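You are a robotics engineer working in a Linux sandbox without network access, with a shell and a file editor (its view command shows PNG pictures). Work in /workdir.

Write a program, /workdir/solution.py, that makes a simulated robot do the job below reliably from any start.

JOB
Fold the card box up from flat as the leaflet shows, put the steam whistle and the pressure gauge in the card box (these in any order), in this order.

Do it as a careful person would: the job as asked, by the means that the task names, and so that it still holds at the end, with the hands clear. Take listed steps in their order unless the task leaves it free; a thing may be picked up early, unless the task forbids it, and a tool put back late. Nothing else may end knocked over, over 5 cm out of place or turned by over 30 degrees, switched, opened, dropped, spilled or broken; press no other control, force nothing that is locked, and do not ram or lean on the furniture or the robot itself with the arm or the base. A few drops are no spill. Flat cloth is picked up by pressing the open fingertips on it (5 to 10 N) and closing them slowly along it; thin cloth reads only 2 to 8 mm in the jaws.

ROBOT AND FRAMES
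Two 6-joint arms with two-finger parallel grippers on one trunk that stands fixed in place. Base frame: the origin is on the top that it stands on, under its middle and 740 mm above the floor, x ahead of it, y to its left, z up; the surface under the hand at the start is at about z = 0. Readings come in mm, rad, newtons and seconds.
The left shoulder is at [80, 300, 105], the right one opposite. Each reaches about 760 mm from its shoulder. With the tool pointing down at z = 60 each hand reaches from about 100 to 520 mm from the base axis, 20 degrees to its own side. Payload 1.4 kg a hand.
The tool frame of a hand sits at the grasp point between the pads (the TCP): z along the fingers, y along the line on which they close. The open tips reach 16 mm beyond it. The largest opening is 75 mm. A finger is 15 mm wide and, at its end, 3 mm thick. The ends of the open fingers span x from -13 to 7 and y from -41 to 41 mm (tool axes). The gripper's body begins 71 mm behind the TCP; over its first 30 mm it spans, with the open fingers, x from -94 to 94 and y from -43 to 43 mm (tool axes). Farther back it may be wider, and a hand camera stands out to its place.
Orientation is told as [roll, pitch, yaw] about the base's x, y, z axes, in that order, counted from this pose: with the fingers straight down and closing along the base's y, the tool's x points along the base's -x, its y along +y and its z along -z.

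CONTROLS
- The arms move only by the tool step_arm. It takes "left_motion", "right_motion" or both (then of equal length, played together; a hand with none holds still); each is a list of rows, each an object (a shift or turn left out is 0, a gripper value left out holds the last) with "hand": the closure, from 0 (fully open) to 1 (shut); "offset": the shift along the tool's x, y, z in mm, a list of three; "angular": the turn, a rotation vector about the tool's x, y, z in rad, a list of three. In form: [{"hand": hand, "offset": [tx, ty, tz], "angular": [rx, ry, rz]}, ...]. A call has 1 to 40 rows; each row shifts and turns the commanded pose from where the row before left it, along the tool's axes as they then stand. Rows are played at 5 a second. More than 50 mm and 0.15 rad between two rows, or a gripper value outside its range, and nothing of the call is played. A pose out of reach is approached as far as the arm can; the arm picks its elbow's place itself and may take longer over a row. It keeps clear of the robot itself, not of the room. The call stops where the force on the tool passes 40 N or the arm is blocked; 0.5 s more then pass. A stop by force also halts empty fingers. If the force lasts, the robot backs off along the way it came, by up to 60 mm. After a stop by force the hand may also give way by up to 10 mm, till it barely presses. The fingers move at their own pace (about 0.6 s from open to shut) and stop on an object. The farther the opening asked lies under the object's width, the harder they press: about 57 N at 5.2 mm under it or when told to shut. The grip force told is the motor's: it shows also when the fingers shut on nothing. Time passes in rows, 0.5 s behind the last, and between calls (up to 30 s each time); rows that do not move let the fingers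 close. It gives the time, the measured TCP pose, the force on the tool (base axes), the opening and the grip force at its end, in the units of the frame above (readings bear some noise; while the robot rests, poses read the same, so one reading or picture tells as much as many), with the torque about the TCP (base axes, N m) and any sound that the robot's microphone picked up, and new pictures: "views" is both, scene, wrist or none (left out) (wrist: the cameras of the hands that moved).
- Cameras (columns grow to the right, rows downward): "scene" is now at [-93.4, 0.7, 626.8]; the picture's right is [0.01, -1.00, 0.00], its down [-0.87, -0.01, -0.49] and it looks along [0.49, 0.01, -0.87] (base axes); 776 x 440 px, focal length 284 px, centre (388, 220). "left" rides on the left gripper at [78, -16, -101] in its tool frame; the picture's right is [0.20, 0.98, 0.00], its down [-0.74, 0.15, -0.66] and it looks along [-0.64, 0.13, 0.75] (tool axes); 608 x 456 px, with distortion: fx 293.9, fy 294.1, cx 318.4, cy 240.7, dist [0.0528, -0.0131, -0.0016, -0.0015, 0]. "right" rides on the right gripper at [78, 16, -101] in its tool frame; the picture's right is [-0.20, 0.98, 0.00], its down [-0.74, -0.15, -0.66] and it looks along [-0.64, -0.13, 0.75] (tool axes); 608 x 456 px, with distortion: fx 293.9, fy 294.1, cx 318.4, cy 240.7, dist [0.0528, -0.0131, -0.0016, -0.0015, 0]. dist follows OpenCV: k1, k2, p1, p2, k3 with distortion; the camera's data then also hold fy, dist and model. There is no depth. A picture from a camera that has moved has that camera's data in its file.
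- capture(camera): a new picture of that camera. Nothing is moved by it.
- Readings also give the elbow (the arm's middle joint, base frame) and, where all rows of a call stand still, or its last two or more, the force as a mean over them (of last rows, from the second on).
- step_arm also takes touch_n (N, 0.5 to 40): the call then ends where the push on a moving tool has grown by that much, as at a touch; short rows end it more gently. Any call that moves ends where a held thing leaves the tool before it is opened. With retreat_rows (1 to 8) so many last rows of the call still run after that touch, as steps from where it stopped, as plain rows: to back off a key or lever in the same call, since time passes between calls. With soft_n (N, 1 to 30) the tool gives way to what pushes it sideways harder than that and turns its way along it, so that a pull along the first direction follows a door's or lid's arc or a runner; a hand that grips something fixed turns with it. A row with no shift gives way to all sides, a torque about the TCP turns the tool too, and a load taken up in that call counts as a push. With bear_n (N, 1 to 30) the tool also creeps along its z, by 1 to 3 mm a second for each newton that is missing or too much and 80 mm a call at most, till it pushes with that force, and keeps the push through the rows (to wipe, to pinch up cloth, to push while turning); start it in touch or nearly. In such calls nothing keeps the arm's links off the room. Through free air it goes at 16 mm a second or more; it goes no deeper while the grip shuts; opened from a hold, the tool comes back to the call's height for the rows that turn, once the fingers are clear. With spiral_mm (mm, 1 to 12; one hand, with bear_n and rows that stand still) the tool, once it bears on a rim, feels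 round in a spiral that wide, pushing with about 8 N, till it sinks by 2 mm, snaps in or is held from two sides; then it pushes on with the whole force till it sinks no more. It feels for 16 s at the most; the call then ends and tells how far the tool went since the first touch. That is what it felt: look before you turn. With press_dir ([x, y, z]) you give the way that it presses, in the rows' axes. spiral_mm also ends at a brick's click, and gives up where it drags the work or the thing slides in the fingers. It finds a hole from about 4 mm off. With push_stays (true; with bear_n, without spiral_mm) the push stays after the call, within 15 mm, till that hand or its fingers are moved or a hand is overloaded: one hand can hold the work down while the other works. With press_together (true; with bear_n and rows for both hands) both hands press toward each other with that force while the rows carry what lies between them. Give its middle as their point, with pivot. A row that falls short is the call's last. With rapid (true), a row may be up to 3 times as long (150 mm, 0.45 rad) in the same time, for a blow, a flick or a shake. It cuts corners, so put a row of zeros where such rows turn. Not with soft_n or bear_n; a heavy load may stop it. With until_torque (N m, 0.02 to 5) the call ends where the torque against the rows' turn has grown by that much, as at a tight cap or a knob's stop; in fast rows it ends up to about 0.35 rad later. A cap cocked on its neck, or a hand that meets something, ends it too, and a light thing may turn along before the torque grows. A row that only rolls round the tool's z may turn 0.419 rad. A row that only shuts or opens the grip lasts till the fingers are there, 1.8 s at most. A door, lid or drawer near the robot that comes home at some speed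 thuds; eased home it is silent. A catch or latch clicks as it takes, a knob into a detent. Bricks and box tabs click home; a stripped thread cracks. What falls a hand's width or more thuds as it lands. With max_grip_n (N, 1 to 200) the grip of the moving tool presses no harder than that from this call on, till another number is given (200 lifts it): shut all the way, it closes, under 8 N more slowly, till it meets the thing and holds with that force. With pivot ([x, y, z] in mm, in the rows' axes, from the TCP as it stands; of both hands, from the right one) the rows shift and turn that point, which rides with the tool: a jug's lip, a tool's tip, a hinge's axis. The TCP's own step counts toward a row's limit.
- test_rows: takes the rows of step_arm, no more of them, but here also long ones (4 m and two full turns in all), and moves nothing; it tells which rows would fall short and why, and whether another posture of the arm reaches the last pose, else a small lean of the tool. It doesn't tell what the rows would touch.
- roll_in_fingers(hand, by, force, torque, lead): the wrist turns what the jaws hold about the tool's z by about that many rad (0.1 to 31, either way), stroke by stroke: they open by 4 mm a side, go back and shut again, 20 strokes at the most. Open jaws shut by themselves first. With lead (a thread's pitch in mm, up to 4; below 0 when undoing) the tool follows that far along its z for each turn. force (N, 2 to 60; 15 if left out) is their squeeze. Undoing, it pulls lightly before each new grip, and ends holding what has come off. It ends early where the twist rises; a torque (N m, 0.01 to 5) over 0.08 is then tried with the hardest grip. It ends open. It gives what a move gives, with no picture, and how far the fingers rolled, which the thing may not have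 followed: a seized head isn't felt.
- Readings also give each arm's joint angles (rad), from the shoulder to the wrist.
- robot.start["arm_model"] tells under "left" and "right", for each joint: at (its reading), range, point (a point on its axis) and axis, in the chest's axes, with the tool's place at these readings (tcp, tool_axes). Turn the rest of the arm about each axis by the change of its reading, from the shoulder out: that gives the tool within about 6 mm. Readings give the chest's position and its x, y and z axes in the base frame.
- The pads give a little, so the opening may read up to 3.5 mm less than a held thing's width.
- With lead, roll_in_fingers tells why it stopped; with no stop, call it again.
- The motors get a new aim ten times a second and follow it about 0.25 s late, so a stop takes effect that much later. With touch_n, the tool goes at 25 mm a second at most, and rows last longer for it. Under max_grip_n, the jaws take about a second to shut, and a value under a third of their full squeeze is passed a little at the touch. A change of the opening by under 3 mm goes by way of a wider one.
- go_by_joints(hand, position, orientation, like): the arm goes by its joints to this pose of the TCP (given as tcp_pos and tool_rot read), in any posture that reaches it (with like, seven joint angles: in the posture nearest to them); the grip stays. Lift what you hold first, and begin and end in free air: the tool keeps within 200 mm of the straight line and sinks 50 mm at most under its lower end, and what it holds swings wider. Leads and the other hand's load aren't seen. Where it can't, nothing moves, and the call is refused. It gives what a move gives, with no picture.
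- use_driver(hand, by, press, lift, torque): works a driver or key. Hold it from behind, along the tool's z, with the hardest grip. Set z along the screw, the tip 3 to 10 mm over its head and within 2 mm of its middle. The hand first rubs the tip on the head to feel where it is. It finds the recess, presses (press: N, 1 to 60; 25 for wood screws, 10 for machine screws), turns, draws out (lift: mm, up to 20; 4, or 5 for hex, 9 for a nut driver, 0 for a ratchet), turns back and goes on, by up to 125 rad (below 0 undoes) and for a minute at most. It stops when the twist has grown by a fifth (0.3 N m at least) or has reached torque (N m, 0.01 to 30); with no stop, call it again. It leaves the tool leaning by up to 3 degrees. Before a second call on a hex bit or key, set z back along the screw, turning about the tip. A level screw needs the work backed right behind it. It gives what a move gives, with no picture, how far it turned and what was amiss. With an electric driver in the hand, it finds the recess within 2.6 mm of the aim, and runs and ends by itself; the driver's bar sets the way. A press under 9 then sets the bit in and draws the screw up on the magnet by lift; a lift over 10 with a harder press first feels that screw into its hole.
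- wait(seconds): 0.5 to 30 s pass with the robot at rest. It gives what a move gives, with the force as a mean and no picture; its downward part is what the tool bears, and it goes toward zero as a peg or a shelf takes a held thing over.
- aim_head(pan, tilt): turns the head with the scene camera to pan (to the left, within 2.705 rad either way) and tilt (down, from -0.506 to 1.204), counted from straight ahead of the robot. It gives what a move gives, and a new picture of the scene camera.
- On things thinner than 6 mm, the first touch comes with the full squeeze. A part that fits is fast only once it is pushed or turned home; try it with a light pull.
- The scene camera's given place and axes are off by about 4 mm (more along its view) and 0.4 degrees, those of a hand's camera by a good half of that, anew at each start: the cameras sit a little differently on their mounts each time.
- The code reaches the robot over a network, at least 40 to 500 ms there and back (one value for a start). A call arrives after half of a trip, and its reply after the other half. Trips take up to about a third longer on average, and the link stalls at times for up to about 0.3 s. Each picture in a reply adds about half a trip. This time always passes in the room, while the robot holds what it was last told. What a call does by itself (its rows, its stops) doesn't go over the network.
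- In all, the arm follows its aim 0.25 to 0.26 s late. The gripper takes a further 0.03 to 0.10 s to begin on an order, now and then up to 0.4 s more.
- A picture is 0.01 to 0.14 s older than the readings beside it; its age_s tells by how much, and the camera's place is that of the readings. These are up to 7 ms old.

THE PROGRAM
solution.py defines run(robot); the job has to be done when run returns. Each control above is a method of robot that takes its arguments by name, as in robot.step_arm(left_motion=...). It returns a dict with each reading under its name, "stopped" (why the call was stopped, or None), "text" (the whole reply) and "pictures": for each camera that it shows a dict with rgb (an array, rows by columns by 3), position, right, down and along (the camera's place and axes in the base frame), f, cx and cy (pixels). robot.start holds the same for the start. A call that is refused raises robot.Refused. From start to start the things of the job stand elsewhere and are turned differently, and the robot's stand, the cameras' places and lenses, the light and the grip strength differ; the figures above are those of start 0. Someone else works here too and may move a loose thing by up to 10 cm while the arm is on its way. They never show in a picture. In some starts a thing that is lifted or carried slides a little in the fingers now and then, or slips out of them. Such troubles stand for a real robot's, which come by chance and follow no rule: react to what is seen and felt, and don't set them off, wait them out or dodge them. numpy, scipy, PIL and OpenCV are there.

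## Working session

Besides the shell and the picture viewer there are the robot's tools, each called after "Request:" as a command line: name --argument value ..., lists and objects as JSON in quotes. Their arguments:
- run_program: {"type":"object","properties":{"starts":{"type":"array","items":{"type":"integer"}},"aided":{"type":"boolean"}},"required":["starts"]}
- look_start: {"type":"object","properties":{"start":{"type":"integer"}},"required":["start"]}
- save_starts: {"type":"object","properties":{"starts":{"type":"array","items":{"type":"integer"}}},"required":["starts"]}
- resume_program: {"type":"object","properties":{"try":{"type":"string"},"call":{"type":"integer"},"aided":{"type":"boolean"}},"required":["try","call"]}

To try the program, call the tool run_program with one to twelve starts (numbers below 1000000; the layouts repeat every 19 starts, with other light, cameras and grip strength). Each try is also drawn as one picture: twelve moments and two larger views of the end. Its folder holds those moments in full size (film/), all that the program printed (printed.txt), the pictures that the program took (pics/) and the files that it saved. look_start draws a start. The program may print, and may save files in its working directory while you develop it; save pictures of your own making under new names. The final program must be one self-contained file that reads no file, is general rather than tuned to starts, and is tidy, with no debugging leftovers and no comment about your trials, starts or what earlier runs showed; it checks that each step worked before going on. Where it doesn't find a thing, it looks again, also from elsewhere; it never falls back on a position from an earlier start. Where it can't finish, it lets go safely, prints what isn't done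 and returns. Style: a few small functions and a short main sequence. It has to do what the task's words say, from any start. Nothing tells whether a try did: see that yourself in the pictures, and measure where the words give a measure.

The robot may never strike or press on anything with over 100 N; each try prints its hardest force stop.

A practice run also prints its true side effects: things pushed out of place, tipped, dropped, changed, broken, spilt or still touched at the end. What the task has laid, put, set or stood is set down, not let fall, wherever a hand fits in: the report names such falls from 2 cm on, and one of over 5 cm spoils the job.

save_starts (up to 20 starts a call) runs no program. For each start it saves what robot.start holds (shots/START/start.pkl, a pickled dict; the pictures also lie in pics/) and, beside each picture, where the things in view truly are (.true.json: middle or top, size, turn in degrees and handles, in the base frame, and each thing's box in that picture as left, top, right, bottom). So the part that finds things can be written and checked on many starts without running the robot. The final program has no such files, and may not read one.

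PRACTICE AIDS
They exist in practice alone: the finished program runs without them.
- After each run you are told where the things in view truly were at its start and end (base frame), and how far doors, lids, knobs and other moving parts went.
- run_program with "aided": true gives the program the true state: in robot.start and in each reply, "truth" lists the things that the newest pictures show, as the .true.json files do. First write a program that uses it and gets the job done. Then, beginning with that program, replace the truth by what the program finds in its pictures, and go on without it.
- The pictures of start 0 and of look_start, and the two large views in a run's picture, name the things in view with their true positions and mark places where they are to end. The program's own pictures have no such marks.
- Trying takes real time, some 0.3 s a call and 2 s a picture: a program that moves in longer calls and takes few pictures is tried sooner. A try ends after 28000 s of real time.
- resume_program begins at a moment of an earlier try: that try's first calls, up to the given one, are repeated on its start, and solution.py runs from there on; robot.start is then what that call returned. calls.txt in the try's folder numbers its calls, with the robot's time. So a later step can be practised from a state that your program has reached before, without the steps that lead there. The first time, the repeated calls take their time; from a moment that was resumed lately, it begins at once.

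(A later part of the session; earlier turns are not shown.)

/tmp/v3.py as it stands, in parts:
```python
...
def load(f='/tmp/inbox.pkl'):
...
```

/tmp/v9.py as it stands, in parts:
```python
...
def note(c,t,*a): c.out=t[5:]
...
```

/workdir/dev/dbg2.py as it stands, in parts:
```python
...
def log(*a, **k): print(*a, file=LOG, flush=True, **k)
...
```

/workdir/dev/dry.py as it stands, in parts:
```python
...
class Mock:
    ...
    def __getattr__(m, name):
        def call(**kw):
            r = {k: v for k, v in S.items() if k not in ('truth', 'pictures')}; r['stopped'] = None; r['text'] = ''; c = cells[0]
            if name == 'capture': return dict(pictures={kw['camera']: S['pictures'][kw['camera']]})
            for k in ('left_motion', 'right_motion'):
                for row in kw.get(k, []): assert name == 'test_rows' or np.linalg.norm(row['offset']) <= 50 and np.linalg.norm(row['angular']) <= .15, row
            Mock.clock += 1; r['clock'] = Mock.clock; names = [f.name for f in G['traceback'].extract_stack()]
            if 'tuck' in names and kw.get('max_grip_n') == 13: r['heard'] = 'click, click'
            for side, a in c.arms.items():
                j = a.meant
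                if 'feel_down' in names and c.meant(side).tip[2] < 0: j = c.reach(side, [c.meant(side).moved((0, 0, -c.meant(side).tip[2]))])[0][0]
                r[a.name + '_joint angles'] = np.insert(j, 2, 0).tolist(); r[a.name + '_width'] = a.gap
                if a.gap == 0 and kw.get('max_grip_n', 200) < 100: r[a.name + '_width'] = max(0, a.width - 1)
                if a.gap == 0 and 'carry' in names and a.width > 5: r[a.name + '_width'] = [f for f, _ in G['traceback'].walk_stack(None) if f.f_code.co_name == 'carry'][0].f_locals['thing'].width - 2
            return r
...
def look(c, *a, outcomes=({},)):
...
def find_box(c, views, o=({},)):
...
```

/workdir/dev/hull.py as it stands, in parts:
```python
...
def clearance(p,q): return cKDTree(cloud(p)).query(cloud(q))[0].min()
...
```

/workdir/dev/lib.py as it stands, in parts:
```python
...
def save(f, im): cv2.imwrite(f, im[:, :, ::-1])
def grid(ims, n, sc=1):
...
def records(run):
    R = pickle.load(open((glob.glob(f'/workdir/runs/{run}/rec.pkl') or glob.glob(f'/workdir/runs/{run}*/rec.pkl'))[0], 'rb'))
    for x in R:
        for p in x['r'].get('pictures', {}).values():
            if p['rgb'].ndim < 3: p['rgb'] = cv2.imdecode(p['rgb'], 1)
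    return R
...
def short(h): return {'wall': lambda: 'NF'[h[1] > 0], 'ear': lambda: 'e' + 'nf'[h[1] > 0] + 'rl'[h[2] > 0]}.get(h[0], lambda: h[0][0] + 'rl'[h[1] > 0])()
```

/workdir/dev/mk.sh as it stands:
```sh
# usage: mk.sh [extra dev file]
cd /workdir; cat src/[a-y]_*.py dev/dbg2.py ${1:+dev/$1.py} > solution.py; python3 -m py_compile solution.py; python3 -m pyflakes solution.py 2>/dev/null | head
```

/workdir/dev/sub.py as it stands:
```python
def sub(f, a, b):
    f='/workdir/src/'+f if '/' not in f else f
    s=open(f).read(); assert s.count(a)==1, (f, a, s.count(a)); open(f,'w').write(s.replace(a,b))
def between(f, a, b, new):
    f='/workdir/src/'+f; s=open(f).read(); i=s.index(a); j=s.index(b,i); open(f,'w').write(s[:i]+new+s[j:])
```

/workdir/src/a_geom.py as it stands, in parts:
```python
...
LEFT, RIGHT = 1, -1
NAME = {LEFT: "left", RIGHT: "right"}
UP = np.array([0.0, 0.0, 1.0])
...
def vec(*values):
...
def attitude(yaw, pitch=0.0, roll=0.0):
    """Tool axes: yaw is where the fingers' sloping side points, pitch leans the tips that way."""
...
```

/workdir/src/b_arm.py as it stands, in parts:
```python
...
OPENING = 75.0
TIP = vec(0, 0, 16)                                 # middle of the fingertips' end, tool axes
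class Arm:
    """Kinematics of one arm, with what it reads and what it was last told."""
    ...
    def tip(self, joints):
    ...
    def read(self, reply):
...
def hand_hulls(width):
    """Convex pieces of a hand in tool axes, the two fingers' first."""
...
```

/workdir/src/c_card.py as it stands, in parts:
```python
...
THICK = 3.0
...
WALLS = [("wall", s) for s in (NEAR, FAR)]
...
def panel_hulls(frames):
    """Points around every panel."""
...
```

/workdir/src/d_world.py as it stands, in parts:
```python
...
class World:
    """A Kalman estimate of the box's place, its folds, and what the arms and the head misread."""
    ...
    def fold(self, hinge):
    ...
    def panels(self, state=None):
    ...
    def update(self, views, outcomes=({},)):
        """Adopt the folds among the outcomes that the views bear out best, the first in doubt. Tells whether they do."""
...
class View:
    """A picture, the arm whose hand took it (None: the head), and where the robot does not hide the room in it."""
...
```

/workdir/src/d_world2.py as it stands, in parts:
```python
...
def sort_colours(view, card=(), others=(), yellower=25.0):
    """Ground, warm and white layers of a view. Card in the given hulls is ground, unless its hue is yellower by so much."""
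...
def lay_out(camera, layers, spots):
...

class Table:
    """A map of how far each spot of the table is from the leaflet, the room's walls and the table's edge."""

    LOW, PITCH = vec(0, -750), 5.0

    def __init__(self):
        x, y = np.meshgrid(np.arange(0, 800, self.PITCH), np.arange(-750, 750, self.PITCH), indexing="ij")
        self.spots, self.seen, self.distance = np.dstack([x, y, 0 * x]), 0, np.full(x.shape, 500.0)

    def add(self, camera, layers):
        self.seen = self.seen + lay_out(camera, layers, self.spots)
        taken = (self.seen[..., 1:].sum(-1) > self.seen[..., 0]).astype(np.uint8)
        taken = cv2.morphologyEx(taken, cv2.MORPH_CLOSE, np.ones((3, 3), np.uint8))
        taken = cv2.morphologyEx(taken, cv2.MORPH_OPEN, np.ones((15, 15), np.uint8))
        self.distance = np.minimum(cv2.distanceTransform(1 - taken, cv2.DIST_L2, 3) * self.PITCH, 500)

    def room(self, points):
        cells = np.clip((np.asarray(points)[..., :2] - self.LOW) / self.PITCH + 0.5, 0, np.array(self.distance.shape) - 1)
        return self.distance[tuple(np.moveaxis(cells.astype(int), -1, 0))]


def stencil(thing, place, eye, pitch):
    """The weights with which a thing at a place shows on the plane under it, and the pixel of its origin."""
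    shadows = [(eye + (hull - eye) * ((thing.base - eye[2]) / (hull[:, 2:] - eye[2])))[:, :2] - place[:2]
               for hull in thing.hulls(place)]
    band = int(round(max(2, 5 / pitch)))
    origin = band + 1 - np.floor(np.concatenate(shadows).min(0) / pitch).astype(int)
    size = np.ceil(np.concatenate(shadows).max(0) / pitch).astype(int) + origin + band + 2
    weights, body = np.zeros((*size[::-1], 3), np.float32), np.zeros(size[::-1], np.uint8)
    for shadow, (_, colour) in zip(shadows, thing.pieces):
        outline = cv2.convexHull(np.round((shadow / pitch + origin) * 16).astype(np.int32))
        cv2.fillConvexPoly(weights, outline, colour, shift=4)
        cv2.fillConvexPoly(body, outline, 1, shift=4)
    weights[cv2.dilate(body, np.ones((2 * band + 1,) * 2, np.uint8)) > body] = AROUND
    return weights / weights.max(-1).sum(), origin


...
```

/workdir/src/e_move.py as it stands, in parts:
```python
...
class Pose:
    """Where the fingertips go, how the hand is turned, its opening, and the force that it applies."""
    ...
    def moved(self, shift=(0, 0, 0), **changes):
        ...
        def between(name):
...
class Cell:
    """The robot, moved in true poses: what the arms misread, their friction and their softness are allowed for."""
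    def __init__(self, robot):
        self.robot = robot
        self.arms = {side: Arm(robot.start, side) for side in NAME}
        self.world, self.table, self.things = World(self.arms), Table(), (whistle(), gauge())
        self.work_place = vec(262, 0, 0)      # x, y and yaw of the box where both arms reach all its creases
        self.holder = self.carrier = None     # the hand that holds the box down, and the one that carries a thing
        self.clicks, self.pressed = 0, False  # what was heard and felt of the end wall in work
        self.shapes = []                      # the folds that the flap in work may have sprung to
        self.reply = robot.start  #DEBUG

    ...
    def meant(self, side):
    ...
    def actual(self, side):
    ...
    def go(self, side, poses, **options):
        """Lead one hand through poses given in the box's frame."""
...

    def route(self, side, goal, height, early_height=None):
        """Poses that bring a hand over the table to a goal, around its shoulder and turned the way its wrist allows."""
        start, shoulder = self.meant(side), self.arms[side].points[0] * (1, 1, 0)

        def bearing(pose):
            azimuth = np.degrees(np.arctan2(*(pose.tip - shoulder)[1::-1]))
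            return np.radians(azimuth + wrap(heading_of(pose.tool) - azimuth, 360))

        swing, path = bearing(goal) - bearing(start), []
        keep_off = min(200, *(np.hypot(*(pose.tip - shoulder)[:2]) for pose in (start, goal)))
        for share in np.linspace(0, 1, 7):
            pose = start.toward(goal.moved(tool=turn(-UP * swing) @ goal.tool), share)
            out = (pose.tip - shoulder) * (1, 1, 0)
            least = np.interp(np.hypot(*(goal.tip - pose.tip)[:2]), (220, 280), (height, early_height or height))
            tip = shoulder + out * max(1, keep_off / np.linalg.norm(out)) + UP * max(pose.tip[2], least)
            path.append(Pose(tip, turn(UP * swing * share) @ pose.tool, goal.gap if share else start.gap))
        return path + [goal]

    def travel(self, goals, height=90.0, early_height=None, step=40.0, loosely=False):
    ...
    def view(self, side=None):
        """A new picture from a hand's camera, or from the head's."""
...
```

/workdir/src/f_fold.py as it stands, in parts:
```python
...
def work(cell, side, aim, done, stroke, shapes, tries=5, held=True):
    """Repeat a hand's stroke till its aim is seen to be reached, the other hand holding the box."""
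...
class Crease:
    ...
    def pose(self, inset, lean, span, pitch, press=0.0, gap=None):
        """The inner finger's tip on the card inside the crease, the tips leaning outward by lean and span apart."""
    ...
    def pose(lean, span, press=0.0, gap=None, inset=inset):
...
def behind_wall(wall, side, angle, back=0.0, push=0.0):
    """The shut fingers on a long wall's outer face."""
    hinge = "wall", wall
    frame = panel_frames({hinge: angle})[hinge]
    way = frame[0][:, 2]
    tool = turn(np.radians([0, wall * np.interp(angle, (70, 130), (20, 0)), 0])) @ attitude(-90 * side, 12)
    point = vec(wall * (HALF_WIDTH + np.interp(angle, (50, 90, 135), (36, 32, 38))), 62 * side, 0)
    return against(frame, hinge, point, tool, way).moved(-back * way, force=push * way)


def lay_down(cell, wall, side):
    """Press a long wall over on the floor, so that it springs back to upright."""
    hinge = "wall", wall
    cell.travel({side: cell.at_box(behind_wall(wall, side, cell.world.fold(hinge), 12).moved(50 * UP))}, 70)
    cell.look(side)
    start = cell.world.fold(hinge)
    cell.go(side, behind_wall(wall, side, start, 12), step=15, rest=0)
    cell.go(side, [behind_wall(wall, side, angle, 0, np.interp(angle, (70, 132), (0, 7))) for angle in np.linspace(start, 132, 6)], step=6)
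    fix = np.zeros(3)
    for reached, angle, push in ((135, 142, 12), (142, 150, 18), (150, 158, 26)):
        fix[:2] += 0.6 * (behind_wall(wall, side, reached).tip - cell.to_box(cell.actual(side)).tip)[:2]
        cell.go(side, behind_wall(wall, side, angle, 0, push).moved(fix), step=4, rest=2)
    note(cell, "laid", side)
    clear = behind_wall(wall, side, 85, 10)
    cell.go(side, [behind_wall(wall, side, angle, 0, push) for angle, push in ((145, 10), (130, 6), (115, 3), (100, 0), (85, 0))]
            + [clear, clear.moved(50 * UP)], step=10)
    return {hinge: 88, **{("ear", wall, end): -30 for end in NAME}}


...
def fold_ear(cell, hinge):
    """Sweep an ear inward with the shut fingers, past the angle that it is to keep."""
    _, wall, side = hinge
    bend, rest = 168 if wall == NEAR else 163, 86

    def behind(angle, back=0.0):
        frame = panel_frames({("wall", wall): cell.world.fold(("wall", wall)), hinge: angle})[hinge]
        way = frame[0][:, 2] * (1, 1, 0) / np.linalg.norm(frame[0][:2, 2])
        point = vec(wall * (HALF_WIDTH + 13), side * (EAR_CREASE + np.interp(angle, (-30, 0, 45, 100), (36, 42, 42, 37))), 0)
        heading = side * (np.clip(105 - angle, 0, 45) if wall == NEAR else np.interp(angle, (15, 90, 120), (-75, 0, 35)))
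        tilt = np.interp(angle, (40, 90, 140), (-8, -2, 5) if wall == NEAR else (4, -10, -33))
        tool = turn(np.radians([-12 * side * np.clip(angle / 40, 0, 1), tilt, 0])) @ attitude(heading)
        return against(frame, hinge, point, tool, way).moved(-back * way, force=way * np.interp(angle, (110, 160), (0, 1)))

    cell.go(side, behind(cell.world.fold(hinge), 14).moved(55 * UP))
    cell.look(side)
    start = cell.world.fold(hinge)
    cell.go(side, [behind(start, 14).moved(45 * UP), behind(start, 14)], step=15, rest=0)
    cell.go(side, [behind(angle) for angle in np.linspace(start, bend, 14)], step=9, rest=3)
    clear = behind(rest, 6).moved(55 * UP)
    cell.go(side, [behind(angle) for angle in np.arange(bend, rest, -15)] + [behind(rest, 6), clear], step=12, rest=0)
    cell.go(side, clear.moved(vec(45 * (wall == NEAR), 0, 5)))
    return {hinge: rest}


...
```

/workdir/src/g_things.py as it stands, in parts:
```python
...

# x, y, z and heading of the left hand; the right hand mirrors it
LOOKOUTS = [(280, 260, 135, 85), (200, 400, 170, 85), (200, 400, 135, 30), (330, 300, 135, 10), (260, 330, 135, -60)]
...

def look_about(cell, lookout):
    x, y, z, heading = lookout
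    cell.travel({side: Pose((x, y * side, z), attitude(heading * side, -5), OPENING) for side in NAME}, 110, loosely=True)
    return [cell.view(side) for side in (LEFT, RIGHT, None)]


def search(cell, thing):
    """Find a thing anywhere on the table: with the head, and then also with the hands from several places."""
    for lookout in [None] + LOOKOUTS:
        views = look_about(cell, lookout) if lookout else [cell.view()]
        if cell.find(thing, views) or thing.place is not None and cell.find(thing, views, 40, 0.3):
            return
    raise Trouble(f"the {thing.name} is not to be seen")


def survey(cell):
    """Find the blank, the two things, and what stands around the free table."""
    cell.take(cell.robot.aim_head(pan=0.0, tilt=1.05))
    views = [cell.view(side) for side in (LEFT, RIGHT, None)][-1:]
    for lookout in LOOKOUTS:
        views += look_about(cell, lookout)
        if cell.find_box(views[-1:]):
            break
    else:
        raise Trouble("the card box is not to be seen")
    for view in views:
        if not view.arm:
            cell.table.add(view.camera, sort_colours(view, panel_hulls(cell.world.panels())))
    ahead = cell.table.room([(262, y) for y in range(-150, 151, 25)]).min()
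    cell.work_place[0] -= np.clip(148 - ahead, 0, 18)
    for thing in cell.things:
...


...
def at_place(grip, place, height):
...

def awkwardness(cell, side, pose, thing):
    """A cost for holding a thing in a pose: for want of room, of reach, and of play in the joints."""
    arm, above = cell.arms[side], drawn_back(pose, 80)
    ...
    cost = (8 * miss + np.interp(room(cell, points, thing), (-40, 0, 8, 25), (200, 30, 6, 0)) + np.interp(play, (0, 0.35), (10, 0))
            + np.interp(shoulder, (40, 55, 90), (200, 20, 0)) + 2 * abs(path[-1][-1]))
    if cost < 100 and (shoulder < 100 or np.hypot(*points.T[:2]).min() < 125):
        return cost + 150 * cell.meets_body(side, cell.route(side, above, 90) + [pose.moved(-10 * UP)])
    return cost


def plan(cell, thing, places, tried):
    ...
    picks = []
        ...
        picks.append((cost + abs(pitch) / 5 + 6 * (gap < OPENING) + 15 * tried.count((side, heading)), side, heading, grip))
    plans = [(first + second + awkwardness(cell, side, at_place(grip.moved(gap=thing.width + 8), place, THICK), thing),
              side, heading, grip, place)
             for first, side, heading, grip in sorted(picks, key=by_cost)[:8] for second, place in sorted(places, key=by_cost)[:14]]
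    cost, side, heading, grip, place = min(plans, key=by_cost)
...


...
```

```bash
cd /workdir; grep -v SOUND runs/049_start53/log.txt | cut -c1-150 | sed -n '1,14p'; python3 /tmp/w7.py 049_start53 2 52 | sed 's/elb \[[^]]*\]//g' | awk 'NR<12 || NR>28' | grep -v 'capture *$'
```

```text
[find_box 0.96 [230.     8.     0.28]] 7s #8 |  box=233,8,2,107,0 W=365,311,14,-45,0 G=310,-278,12,-6,0
[find istle [0.84, 0.7, 0.09, 0.82] [363. 311.] 314] 7s #8 |  box=233,8,2,107,0 W=365,311,14,-45,0 G=310,-278,12,-6,0
[find gauge [0.8, 0.43, 0.83, 0.8] [ 317. -264.] 352] 7s #8 |  box=233,8,2,107,0 W=365,311,14,-45,0 G=310,-278,12,-6,0
[free surveyed 244] 7s #8 |  box=233,8,2,107,0 W=365,311,14,-45,0 G=310,-278,12,-6,0 ERR 
[plan 19 right h130 p25 g75 [ 320.  -400.     1.6]] 7s #29 |  box=233,8,2,107,0 W=365,311,14,-45,0 G=310,-278,12,-6,0
[find gauge [0.89] [ 302. -263.] 352] 35s #31 |  box=233,8,2,107,0 W=365,311,14,-45,0 G=310,-278,12,-6,0
[find gauge [0.9] [ 303. -266.] 354] 38s #33 |  box=233,8,2,107,0 W=365,311,14,-45,0 G=310,-278,12,-6,0
[felt -4.7 at 11] 45s #37 | r (-6,-292,-2) e(0,-1,6) F(-4,3,8) w=75 |  box=233,8,2,107,0 W=365,311,14,-45,0 G=310,-278,12,-6,0
[gripped] 48s #38 | r (-3,-292,5) e(2,-2,3) F(1,0,-1) w=50 |  box=233,8,2,107,0 W=365,311,14,-45,0 G=311,-278,12,-6,0
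[carried] 60s #41 | r (-28,-413,40) e(-3,1,-4) F(1,-2,-2) w=50 |  box=233,8,2,107,0 W=365,311,14,-45,0 G=324,-392,35,91,7
[felt 11.8 at 6] 68s #48 | r (-16,-416,14) e(9,-2,18) F(-4,1,13) w=50 |  box=233,8,2,107,0 W=365,311,14,-45,0 G=336,-391,12,90,0
[set down] 74s #50 | r (-27,-413,81) e(-2,0,-2) F(0,0,-1) w=75 |  box=233,8,2,107,0 W=365,311,14,-45,0 G=336,-391,12,90,0
[find gauge [0.72, 0.58] [ 330. -397.] 88] 74s #52 |  box=233,8,2,107,0 W=365,311,14,-45,0 G=336,-391,12,90,0
MARK cleared 52 74s
2 capture  [488.0, -70.0, 133.0]
3 capture  [488.0, -70.0, 133.0]
4 capture  [488.0, -70.0, 133.0]
5 step_ar  | [277. 261. 135.] h85  w75 | [ 279. -260.  135.] h-85  w75 [488.0, -70.0, 133.0]
6 capture  [488.0, -70.0, 133.0]
7 capture  [488.0, -70.0, 133.0]
8 capture  [488.0, -70.0, 133.0]
9 test_ro  [488.0, -70.0, 133.0]
10 test_ro  [488.0, -70.0, 133.0]
11 test_ro  [488.0, -70.0, 133.0]
12 test_ro  [488.0, -70.0, 133.0]
30 step_ar  | [277. 261. 135.] h85  w75 | [ 298. -234.   93.] h122  w75 [488.0, -70.0, 133.0]
31 capture  [488.0, -70.0, 133.0]
32 step_ar  | [277. 261. 135.] h85  w75 | [ 294. -251.   50.] h122  w75 [488.0, -70.0, 133.0]
33 capture  [488.0, -70.0, 133.0]
34 step_ar  | [277. 261. 135.] h85  w75 | [ 305. -273.   14.] h123  w75 [488.0, -70.0, 133.0]
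35 step_ar  | [277. 261. 135.] h85  w75 | [ 307. -273.   15.] h123  w75 [488.0, -70.0, 133.0]
36 step_ar  | [277. 261. 135.] h85  w75 | [ 308. -274.   -1.] h123  w75 [488.0, -70.0, 133.0]
37 step_ar  | [277. 261. 135.] h85  w75 | [ 308. -274.   -2.] h123  w75 [488.0, -70.0, 133.0]
38 step_ar  | [277. 261. 135.] h85  w75 | [ 311. -273.    5.] h123  w50 [488.0, -70.0, 133.0]
39 step_ar  | [277. 261. 135.] h85  w75 | [ 309. -274.   27.] h123  w50 [488.0, -70.0, 133.0]
40 step_ar  | [277. 261. 135.] h85  w75 | [ 322. -388.   39.] h-121  w50 
41 step_ar  | [277. 261. 135.] h85  w75 | [ 322. -396.   40.] h-140  w50 
42 step_ar  | [277. 261. 135.] h85  w75 | [ 322. -396.   44.] h-140  w50 
43 step_ar  | [277. 261. 135.] h85  w75 | [ 325. -396.   46.] h-140  w50 
44 step_ar  | [277. 261. 135.] h85  w75 | [ 327. -395.   17.] h-140  w50 
45 step_ar  | [277. 261. 135.] h85  w75 | [ 328. -396.   17.] h-140  w50 
46 step_ar  | [277. 261. 135.] h85  w75 | [ 327. -395.   16.] h-140  w50 
47 step_ar  | [277. 261. 135.] h85  w75 | [ 328. -395.   16.] h-140  w50 
48 step_ar  | [277. 261. 135.] h85  w75 | [ 334. -395.   14.] h-139  w50 
49 step_ar  | [277. 261. 135.] h86  w75 | [ 323. -396.   80.] h-140  w62 
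50 step_ar  | [277. 261. 135.] h86  w75 | [ 323. -396.   81.] h-140  w75 
```

View /workdir/runs/049_start53/film.png

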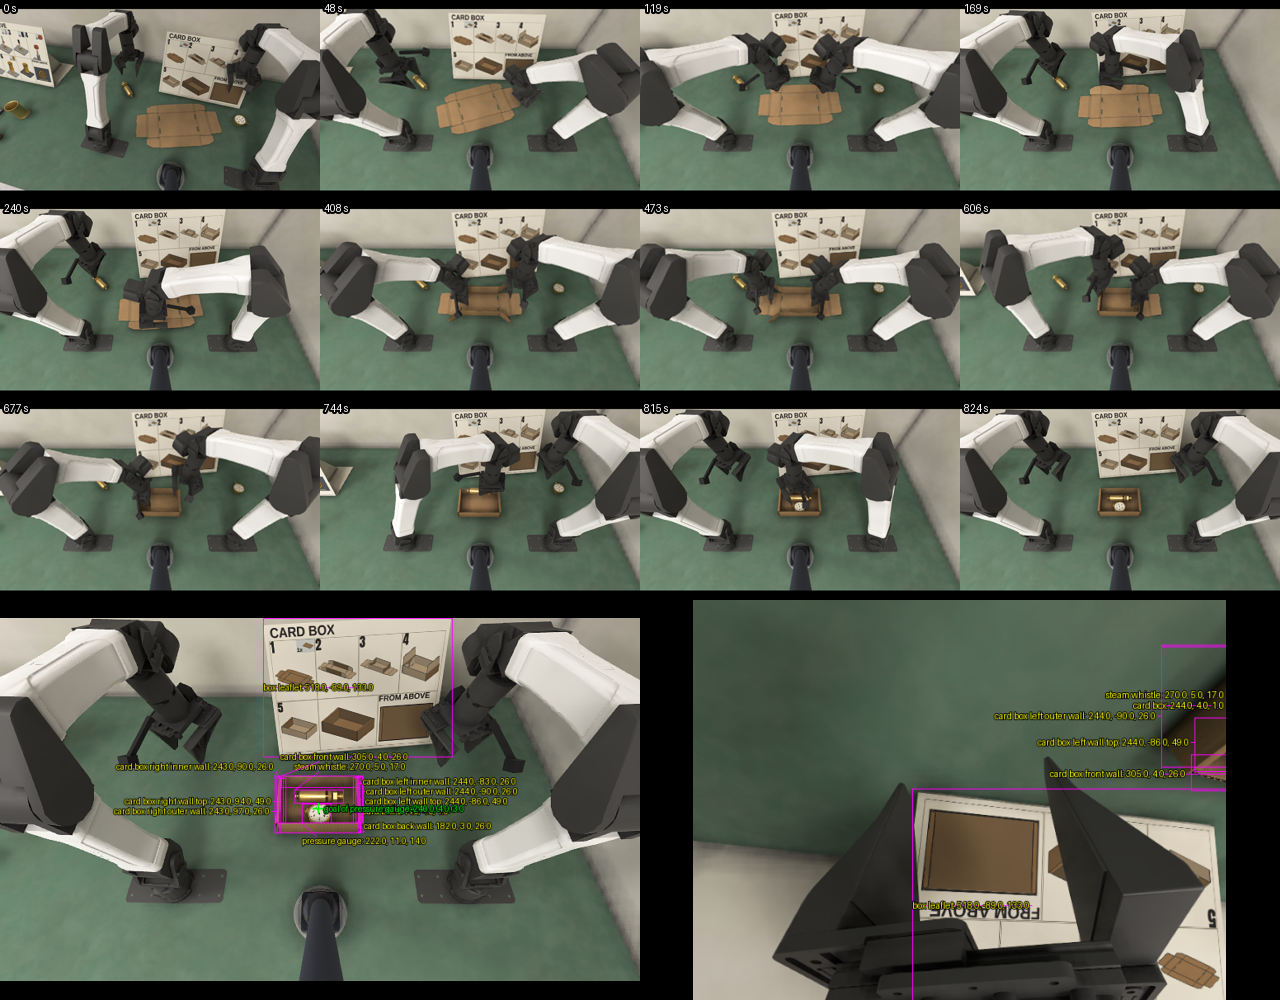

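```bash
cd /workdir; cat > /tmp/w8.py <<'E'
exec(open('/workdir/dev/lib.py').read())
import sys
for d in sorted(sum((glob.glob(f'/workdir/runs/{r}*') for r in sys.argv[1:]),[])):
    R=pickle.load(open(d+'/rec.pkl','rb')); L=open(d+'/log.txt').read().split('\n')
    for i,x in enumerate(R):
        w=x['r'].get('stopped') or ''
        if 'force' in w or 'blocked' in w:
            t=next((l for l in L if 'TROUBLE' in l and f"#{x['n']} " in l),''); k=LEFT if 'left hand' in w else RIGHT
            if 'tuck' in t and d.endswith('39'): continue
            arm=Arm.__new__(Arm); vars(arm).update(x['arms'][k]); p=R[i-1]['r'] if R[i-1]['name']!='capture' else next(y['r'] for y in R[:i][::-1] if y['name']!='capture')
            print(d[-11:],x['n'],w[11:28],re.sub(r'.*<lambda>>','',t.split(']')[0]),'load',arm.load[0].round(),'prevF',np.round(p[NAME[k]+'_force']),'prev w',p[NAME[k]+'_width'],'w',x['r'][NAME[k]+'_width'],{short(h):round(v) for h,v in x['true'][0].items() if h in WALLS and v>2},[y['name'][0] for y in R[i-4:i]])
E
python3 /tmp/w8.py 046 047 049
```

```text
046_start40 190 row 13 (left hand lay_down>go load [  0.   0. -21.] prevF [ 1. -1. 22.] prev w 0.0 w 0.0 {'N': 71, 'F': 70} ['s', 's', 'c', 's']
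046_start40 230 row 6 (right hand  load [0. 0. 0.] prevF [-2. -4. 13.] prev w 42.2 w 69.2 {'N': 90, 'F': 90} ['s', 's', 's', 's']
046_start50 139 row 10 (right han raise_wall>fork load [  0.   0. -12.] prevF [ 1.  1. -0.] prev w 56.2 w 41.2 {'F': 38} ['s', 's', 's', 's']
046_start50 153 row 2 (right hand raise_wall>fork load [  0.   0. -18.] prevF [ 1.  0. 15.] prev w 41.9 w 40.3 {'F': 38} ['s', 's', 's', 's']
047_start44 14 row 7 (right hand  load [0. 0. 0.] prevF [-0. -0. -0.] prev w 74.8 w 74.8 {} ['s', 'c', 'c', 'c']
047_start44 115 row 8 (right hand raise_wall>fork load [  0.   0. -18.] prevF [ 3.  2. 26.] prev w 55.8 w 48.5 {} ['c', 's', 's', 's']
047_start48 164 row 13 (left hand lay_down>go load [  0.   0. -21.] prevF [-1. -1. 22.] prev w 0.0 w 0.0 {'N': 71, 'F': 71} ['s', 's', 'c', 's']
047_start48 207 row 7 (right hand  load [0. 0. 0.] prevF [-2. -5. 15.] prev w 43.2 w 69.9 {'N': 90, 'F': 90} ['s', 's', 's', 's']
047_start53 275 row 10 (left hand lift_end>fork load [  0.   0. -21.] prevF [ 1. -2. 22.] prev w 0.0 w 5.0 {'N': 90, 'F': 85} ['s', 's', 's', 's']
047_start56 171 row 11 (right han raise_wall>fork load [  0.   0. -12.] prevF [ 0. -1.  0.] prev w 54.9 w 40.4 {'F': 40} ['s', 's', 's', 's']
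047_start56 215 row 13 (right han raise_wall>fork load [  0.   0. -12.] prevF [ 0. -1.  1.] prev w 70.2 w 52.2 {'F': 74} ['s', 's', 's', 'c']
049_start39 179 row 2 (right hand raise_wall>fork load [  0.   0. -18.] prevF [-3.  0. 11.] prev w 46.5 w 40.8 {'N': 30, 'F': 69} ['s', 's', 's', 's']
049_start45 14 row 9 (right hand  load [0. 0. 0.] prevF [-0. -0.  2.] prev w 74.8 w 74.8 {} ['s', 'c', 'c', 'c']
049_start45 153 row 13 (right han raise_wall>fork load [  0.   0. -12.] prevF [-1.  0.  1.] prev w 60.8 w 43.0 {'F': 28} ['s', 'c', 's', 's']
049_start48 126 row 12 (right han raise_wall>fork load [  0.   0. -12.] prevF [ 0.  1. -0.] prev w 69.6 w 47.9 {'F': 72} ['s', 's', 's', 'c']
```

```bash
cd /workdir; python3 /tmp/w7.py 049_start45 5 20 | grep -v capture | sed 's/elb \[[^]]*\]//g';  python3 /tmp/w7.py 047_start44 5 20 | grep -v capture| sed 's/elb \[[^]]*\]//g'; head -12 runs/049_start45/log.txt | cut -c1-140; cat > /tmp/w9.py <<'E'
exec(open('/workdir/dev/lib.py').read())
ims=[]
for run in ('049_start45','047_start44'):
    R=records(run)
    ims+=[x['r']['pictures']['scene']['rgb'] for x in R[:19] if 'scene' in x['r'].get('pictures',{})][-2:]
save('/tmp/a.png',grid(ims,2,0.8))
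E
python3 /tmp/w9.py
```

```text
5 step_ar  | [280. 261. 135.] h85  w75 | [ 278. -261.  135.] h-85  w75 
10 step_ar  | [279. 261. 135.] h85  w75 | [ 278. -261.  135.] h-85  w75 
14 step_ar  | [205. 394. 170.] h85  w75 | [ 201. -374.  164.] h-80  w75 
18 test_ro  
19 test_ro  
20 test_ro  
5 step_ar  | [280. 260. 136.] h85  w75 | [ 279. -260.  135.] h-85  w75 
10 step_ar  | [280. 259. 136.] h85  w75 | [ 279. -259.  135.] h-85  w75 
14 step_ar  | [227. 358. 160.] h85  w75 | [ 228. -332.  155.] h-77  w75 
18 step_ar  | [160. 416.  84.] h-12  w75 | [ 228. -332.  155.] h-77  w75 
20 step_ar  | [160. 417.  42.] h-12  w75 | [ 228. -332.  155.] h-77  w75 
[find_box 0.95 [302.   142.     0.52]] 8s #8 |  box=302,149,2,120,0 W=466,448,14,-116,0 G=217,-71,12,55,0
[find istle [0.4, 0.32, 0.09, 0.09] [464. 436.] 242] 8s #8 |  box=302,149,2,120,0 W=466,448,14,-116,0 G=217,-71,12,55,0
[find istle [0.09] [ 356. -350.] 52] 8s #9 |  box=302,149,2,120,0 W=466,448,14,-116,0 G=217,-71,12,55,0
[find istle [0.32, 0.09, 0.09] [459. 434.] 240] 20s #13 |  box=302,149,2,120,0 W=466,448,14,-116,0 G=217,-71,12,55,0
[STOP stopped in row 9 (right hand): the arm was blocked; the commanded pose] 29s #14 | l (37,267,170) e(0,-8,1) F(-0,0,0) w=75 | r (-353,-3
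[find istle [0.81, 0.06, 0.86] [472. 442.] 246] 29s #17 |  box=302,149,2,120,0 W=466,448,14,-116,0 G=217,-71,12,55,0
[find gauge [0.79, 0.3, 0.19, 0.79] [212. -71.] 56] 29s #17 |  box=302,149,2,120,0 W=466,448,14,-116,0 G=217,-71,12,55,0
[free surveyed 262] 29s #17 |  box=302,149,2,120,0 W=466,448,14,-116,0 G=217,-71,12,55,0 ERR 
[plan 18 right h-50 p0 g75 [ 320.  -340.     0.8]] 29s #43 |  box=302,149,2,120,0 W=466,448,14,-116,0 G=217,-71,12,55,0
[find gauge [0.84] [209. -58.] 52] 55s #45 |  box=302,149,2,120,0 W=466,448,14,-116,0 G=217,-71,12,55,0
[find gauge [0.84] [207. -58.] 55] 58s #47 |  box=302,149,2,120,0 W=466,448,14,-116,0 G=217,-71,12,55,0
[felt 1.2 at 6] 66s #51 | r (-187,-125,4) e(1,-0,7) F(0,-1,7) w=75 |  box=302,149,2,120,0 W=466,448,14,-116,0 G=217,-71,12,55,0
```

View /tmp/a.png

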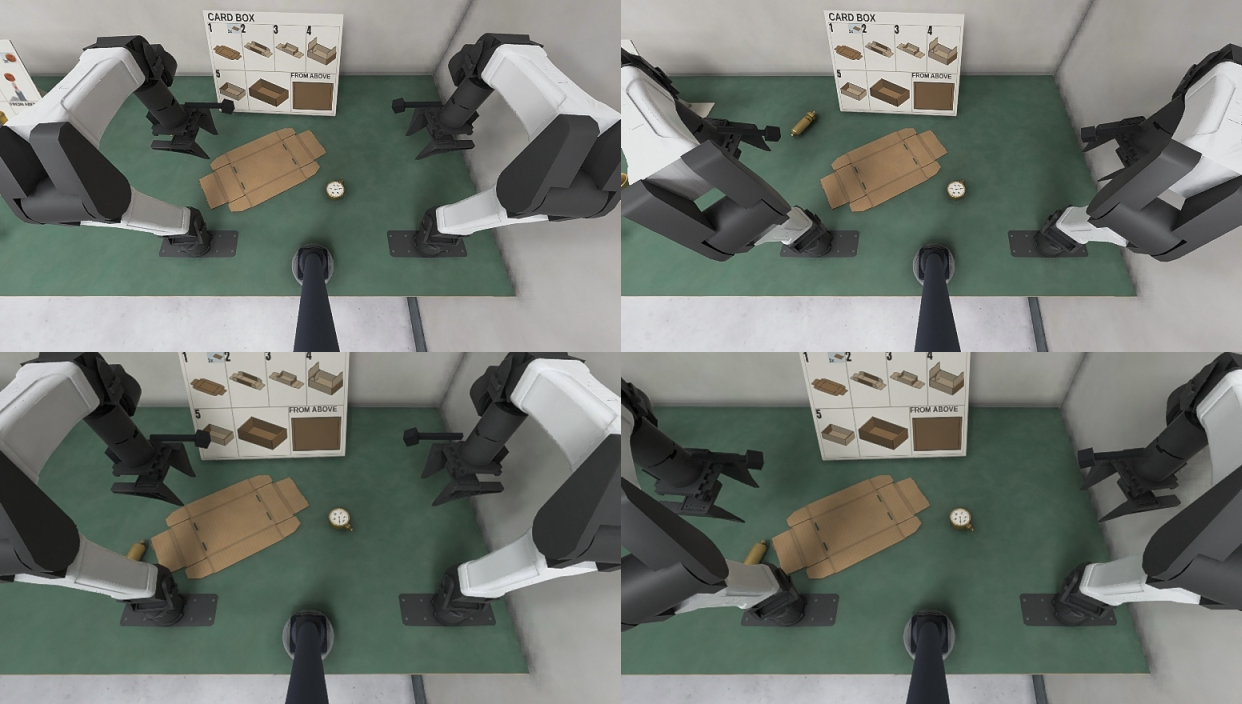

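```bash
cd /workdir; cat > /tmp/e2.py <<'E'
exec(open('/workdir/dev/sub.py').read())
between('d_world2.py','class Table:','def stencil(','''class Table:
    """A map, from the head's views, of how far each spot of the table is from the leaflet, the room's walls and the table's edge."""

    LOW, PITCH = vec(0, -750), 5.0

    def __init__(self, views=(), card=()):
        x, y = np.meshgrid(np.arange(0, 800, self.PITCH), np.arange(-750, 750, self.PITCH), indexing="ij")
        spots = np.dstack([x, y, 0 * x])
        seen = sum((lay_out(view.camera, sort_colours(view, card), spots) for view in views), 0 * spots)
        taken = (seen[..., 1:].sum(-1) > seen[..., 0]).astype(np.uint8)
        taken = cv2.morphologyEx(taken, cv2.MORPH_CLOSE, np.ones((3, 3), np.uint8))
        taken = cv2.morphologyEx(taken, cv2.MORPH_OPEN, np.ones((15, 15), np.uint8))
        outside, inside = (cv2.distanceTransform(area, cv2.DIST_L2, 3).clip(0, 100) for area in (1 - taken, taken))
        self.distance = (outside - inside) * self.PITCH

    def room(self, points):
        """Below 0 within what is taken; less so for high points, since the leaflet leans back."""
        points = np.asarray(points, float)
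        cells = np.clip((points[..., :2] - self.LOW) / self.PITCH + 0.5, 0, np.array(self.distance.shape) - 1)
        distance = self.distance[tuple(np.moveaxis(cells.astype(int), -1, 0))]
        return np.maximum(distance, np.minimum(distance + 0.3 * points[..., 2], 0))


''')
sub('e_move.py','''    def route(self, side, goal, height, early_height=None):
        """Poses that bring a hand over the table to a goal, around its shoulder and turned the way its wrist allows."""
        start, shoulder = self.meant(side), self.arms[side].points[0] * (1, 1, 0)
''','''    def route(self, side, goal, height, early_height=None, start=None):
        """Poses that bring a hand over the table to a goal, around its shoulder and turned the way its wrist allows."""
        start, shoulder = start or self.meant(side), self.arms[side].points[0] * (1, 1, 0)
''')
between('g_things.py','def look_about(','def search(','''def clearance(cell, side, goal, start=None):
    """How near a hand on its way to a goal comes to what stands around the table."""
    points = np.concatenate(hand_hulls(OPENING)) - TIP
    return cell.table.room([points @ pose.tool.T + pose.tip for pose in cell.route(side, goal, 45, start=start)[1:]]).min()


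def look_about(cell, lookout):
    """Pictures of all cameras, the hands being at a lookout if they have room there."""
    x, y, z, heading = lookout
    goals = {side: Pose((x, y * side, z), attitude(heading * side, -5), OPENING) for side in NAME}
    goals = {side: goal for side, goal in goals.items() if clearance(cell, side, goal) > 20}
    if goals:
        cell.travel(goals, 110, loosely=True)
    return [cell.view(side) for side in (LEFT, RIGHT, None)]


''')
sub('g_things.py','''        if cell.find_box(views[-1:]):
            break
''','''        found = cell.find_box(views[-1:])
        cell.table = Table([view for view in views if not view.arm], panel_hulls(cell.world.panels()) if found else ())
        if found:
            break
''')
sub('g_things.py','''    for view in views:
        if not view.arm:
            cell.table.add(view.camera, sort_colours(view, panel_hulls(cell.world.panels())))
    ahead = cell.table.room([(262, y) for''','''    ahead = cell.table.room([(262, y, 0) for''')
sub('g_things.py','def awkwardness(cell, side, pose, thing):\n    """A cost for holding a thing in a pose: for want of room, of reach, and of play in the joints."""',
'def awkwardness(cell, side, pose, thing, start=None):\n    """A cost for coming to hold a thing in a pose: for want of room, of reach, and of play in the joints."""')
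sub('g_things.py','''            + np.interp(shoulder, (40, 55, 90), (200, 20, 0)) + 2 * abs(path[-1][-1]))
''','''            + np.interp(shoulder, (40, 55, 90), (200, 20, 0)) + 2 * abs(path[-1][-1])
            + np.interp(clearance(cell, side, above, start), (-30, 0, 20), (120, 25, 0)))
''')
sub('g_things.py','''    plans = [(first + second + awkwardness(cell, side, at_place(grip.moved(gap=thing.width + 8), place, THICK), thing),
              side, heading, grip, place)
''','''    plans = [(first + second + awkwardness(cell, side, at_place(grip.moved(gap=thing.width + 8), place, THICK), thing,
                                           at_place(grip, thing.place, 25)), side, heading, grip, place)
''')
sub('f_fold.py','''    note(cell, "laid", side)
''','''    note(cell, "laid", side)
    cell.pressed = 7 < cell.actual(side).tip[2] < 25
''')
sub('f_fold.py','''    return {hinge: 88, **{("ear", wall, end): -30 for end in NAME}}''','''    return {hinge: 88, **{("ear", wall, end): -35 for end in NAME}}''')
sub('f_fold.py','''        hinge = "wall", wall
        work(cell, side, "a long wall", lambda: fold(hinge) > 76, lambda: lay_down(cell, wall, side),
             [{hinge: angle, **{("ear", wall, end): ears for end in NAME}} for angle, ears in ((50, 0), (70, 0), (70, -25), (85, -10))])''',
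'''        hinge, cell.pressed = ("wall", wall), False
        work(cell, side, "a long wall", lambda: cell.pressed and fold(hinge) > 76, lambda: lay_down(cell, wall, side),
             [{hinge: angle, **{("ear", wall, end): ears for end in NAME}} for angle, ears in ((50, 0), (70, 0), (75, -25))])''')
sub('f_fold.py','''    cell.go(side, behind(cell.world.fold(hinge), 14).moved(55 * UP))
    cell.look(side)
''','''    cell.go(side, behind(cell.world.fold(hinge), 14).moved(55 * UP))
    cell.look(side, outcomes=[{}, *cell.shapes])
''')
sub('e_move.py','# what was heard and felt of the end wall in work','# what was heard and felt of the wall in work')
sub('/workdir/dev/dry.py',"if 'tuck' in names","if 'lay_down' in names: c.pressed = True\n            if 'tuck' in names")
E
python3 /tmp/e2.py; sh dev/mk.sh; grep -n "table.room\|Table(" src/*.py | cut -c1-140; cat > /tmp/w10.py <<'E'
exec(open('/workdir/dev/lib.py').read())
ims=[]
class C: pass
for d in sorted(glob.glob('/workdir/runs/04[679]*')):
    s=int(d.split('start')[1])
    if s in C.__dict__.setdefault if False else False: pass
    if s in getattr(C,'seen',[]): continue
    C.seen=getattr(C,'seen',[])+[s]
    R=pickle.load(open(d+'/rec.pkl','rb'))[:10]; views=[]
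    for x in R[:8]:
        p=x['r'].get('pictures',{}).get('scene')
        if p is None or x['name']!='capture': continue
        p['rgb']=cv2.imdecode(p['rgb'],1); arms={k:Arm.__new__(Arm) for k in NAME}
        for k in NAME: vars(arms[k]).update(x['arms'][k])
        w=World(arms); views.append(View(w,p,None))
    w.state=R[9]['state']; t=Table(views,panel_hulls(w.panels())); c=Cell.__new__(Cell); c.arms,c.world,c.table=arms,w,t
    im=np.dstack([(t.distance<0)*255,(t.distance<20)*120,0*t.distance]).astype(np.uint8)[::-1,::-1].copy(); cv2.putText(im,str(s),(135,150),0,.6,(255,255,255)); ims.append(np.pad(im,((1,1),(1,1),(0,0)),constant_values=255))
    print(s,[[int(clearance(c,side,Pose((x,y*side,z),attitude(h*side,-5),75))) for side in NAME] for x,y,z,h in LOOKOUTS])
save('/tmp/a.png',grid(ims,4))
E
python3 /tmp/w10.py
```

```text
src/d_world2.py:106:    plan, found = lay_out(camera, layers, spots) * (table.room(spots) > 0)[..., None], []
src/e_move.py:30:        self.world, self.table, self.things = World(self.arms), Table(), (whistle(), gauge())
src/e_move.py:209:        score, place = locate(box, views[-1].camera, sort_colours(views[-1]), Table(), vec(320, 0), vec(240, 400),
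src/g_things.py:11:    return cell.table.room([points @ pose.tool.T + pose.tip for pose in cell.route(side, goal, 45, start=start)[1:]]).min
src/g_things.py:40:        cell.table = Table([view for view in views if not view.arm], panel_hulls(cell.world.panels()) if found else ())
src/g_things.py:45:    ahead = cell.table.room([(262, y, 0) for y in range(-150, 151, 25)]).min()
src/g_things.py:55:    gaps = [cell.table.room(points).min()] + [other.distance(points) for other in cell.things if other is not thing]
38 [[159, 202], [183, 124], [179, 128], [68, 114], [120, 164]]
40 [[193, 181], [217, 181], [214, 191], [129, 90], [155, 142]]
41 [[148, 171], [162, 38], [162, 42], [52, 143], [100, 114]]
43 [[138, 199], [162, 130], [158, 133], [55, 108], [99, 161]]
44 [[152, 85], [167, 0], [157, 0], [57, 57], [105, 28]]
46 [[150, 154], [174, 138], [170, 143], [59, 66], [112, 116]]
47 [[101, 52], [121, 73], [135, 68], [95, 0], [92, 14]]
48 [[169, 161], [194, 186], [189, 182], [78, 71], [131, 123]]
50 [[126, 156], [143, 90], [143, 90], [33, 140], [81, 147]]
51 [[133, 171], [148, 38], [148, 42], [38, 143], [85, 114]]
42 [[152, 133], [176, 133], [173, 138], [88, 42], [114, 94]]
52 [[133, 191], [152, 126], [157, 133], [97, 100], [107, 152]]
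53 [[103, 42], [123, 57], [138, 57], [100, 0], [99, 4]]
55 [[238, 186], [262, 133], [259, 143], [150, 90], [200, 144]]
56 [[194, 116], [218, 23], [214, 28], [103, 39], [155, 78]]
39 [[218, 152], [241, 175], [238, 171], [132, 61], [179, 114]]
45 [[181, 133], [195, 0], [195, 4], [85, 105], [133, 78]]
49 [[162, 162], [76, 176], [81, 176], [66, 66], [120, 114]]
54 [[42, 151], [61, 19], [42, 28], [0, 128], [4, 100]]
```

View /tmp/a.png

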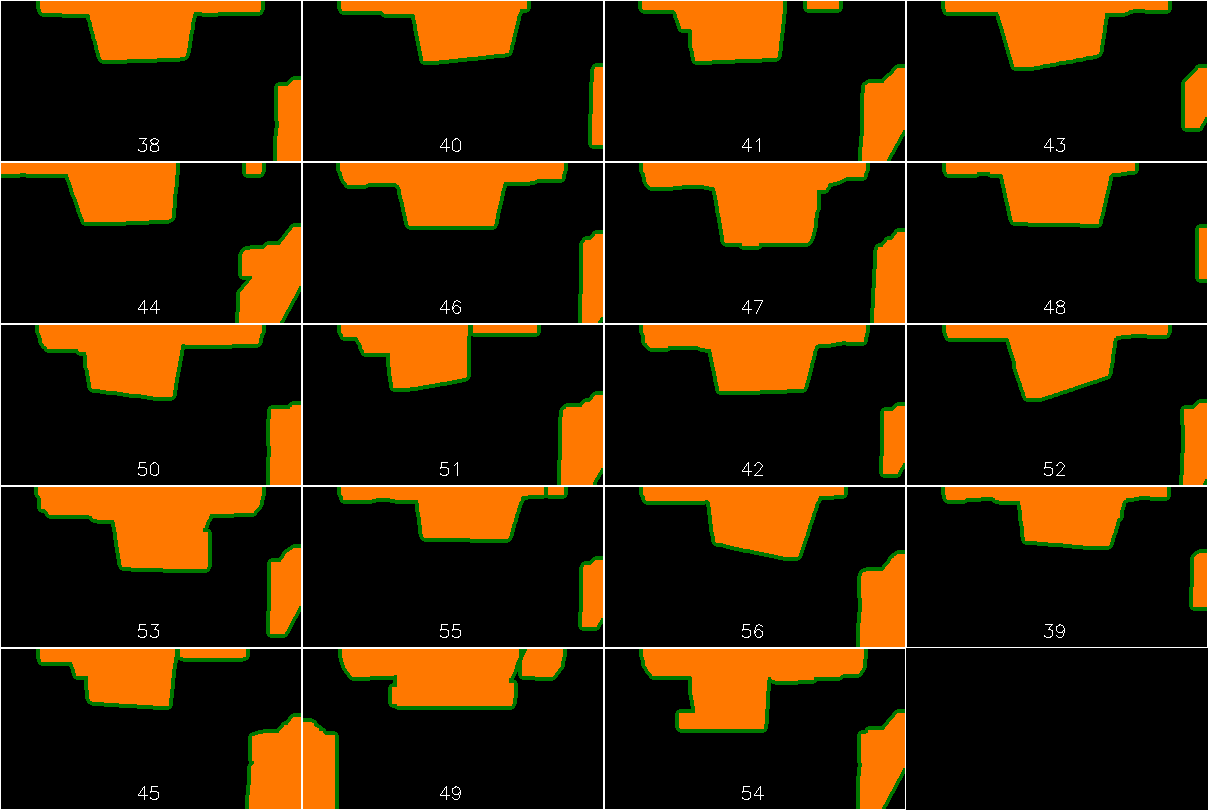

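```bash
cd /workdir; cat > /tmp/e3.py <<'E'
exec(open('/workdir/dev/sub.py').read())
sub('d_world2.py','''        taken = (seen[..., 1:].sum(-1) > seen[..., 0]).astype(np.uint8)
''','''        vote = np.sign(seen[..., 1:].sum(-1) - seen[..., 0])
        side_wall = (vote[:70].sum(0) > 8) & (np.abs(y) > 380)
        taken = ((vote > 0) | (vote == 0) & side_wall).astype(np.uint8)
''')
E
python3 /tmp/e3.py; sh dev/mk.sh; python3 /tmp/w10.py | tr '\n' ' '; cat > /tmp/w11.py <<'E'
import glob,json,collections
D=collections.defaultdict(list)
for f in glob.glob('/workdir/shots/*/pics/*.true.json'):
    T=json.load(open(f)); T=T if isinstance(T,list) else T['things']
    for t in T:
        if not t['name'].startswith(('card box','steam','pressure')): D[t['name']].append((round(abs(t['centre'][1])),t['centre'],t.get('size')))
for k,v in D.items(): print(k,len(v),min(v) if 'box leaflet'!=k else min(x[1] for x in v))
E
echo; python3 /tmp/w11.py
```

```text
38 [[159, 202], [183, 119], [179, 124], [68, 114], [120, 164]] 40 [[193, 181], [217, 181], [214, 186], [129, 90], [155, 142]] 41 [[148, 162], [162, 28], [162, 33], [52, 133], [100, 105]] 43 [[138, 199], [162, 124], [158, 128], [55, 108], [99, 161]] 44 [[152, 71], [167, 0], [157, 0], [57, 42], [105, 14]] 46 [[150, 154], [174, 128], [170, 133], [59, 66], [112, 116]] 47 [[101, 52], [121, 73], [135, 68], [95, 0], [92, 14]] 48 [[169, 161], [194, 186], [189, 182], [78, 71], [131, 123]] 50 [[126, 156], [143, 81], [143, 85], [33, 140], [81, 147]] 51 [[133, 162], [148, 28], [148, 33], [38, 133], [85, 105]] 42 [[152, 133], [176, 128], [173, 133], [88, 42], [114, 94]] 52 [[133, 191], [152, 119], [157, 124], [97, 100], [107, 152]] 53 [[103, 42], [123, 57], [138, 57], [100, 0], [99, 4]] 55 [[238, 186], [262, 133], [259, 138], [150, 90], [200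, 144]] 56 [[194, 116], [218, 19], [214, 23], [103, 39], [155, 78]] 39 [[218, 152], [241, 167], [238, 171], [132, 61], [179, 114]] 45 [[181, 119], [195, 0], [195, 0], [85, 90], [133, 62]] 49 [[162, 162], [71, 176], [76, 176], [66, 66], [120, 114]] 54 [[42, 151], [61, 19], [42, 23], [0, 124], [4, 95]] 
box leaflet 102 [488.0, -70.0, 133.0]
brass bonnet 6 (905, [205.0, 905.0, 39.0], [58.0, 58.0, 77.0])
```

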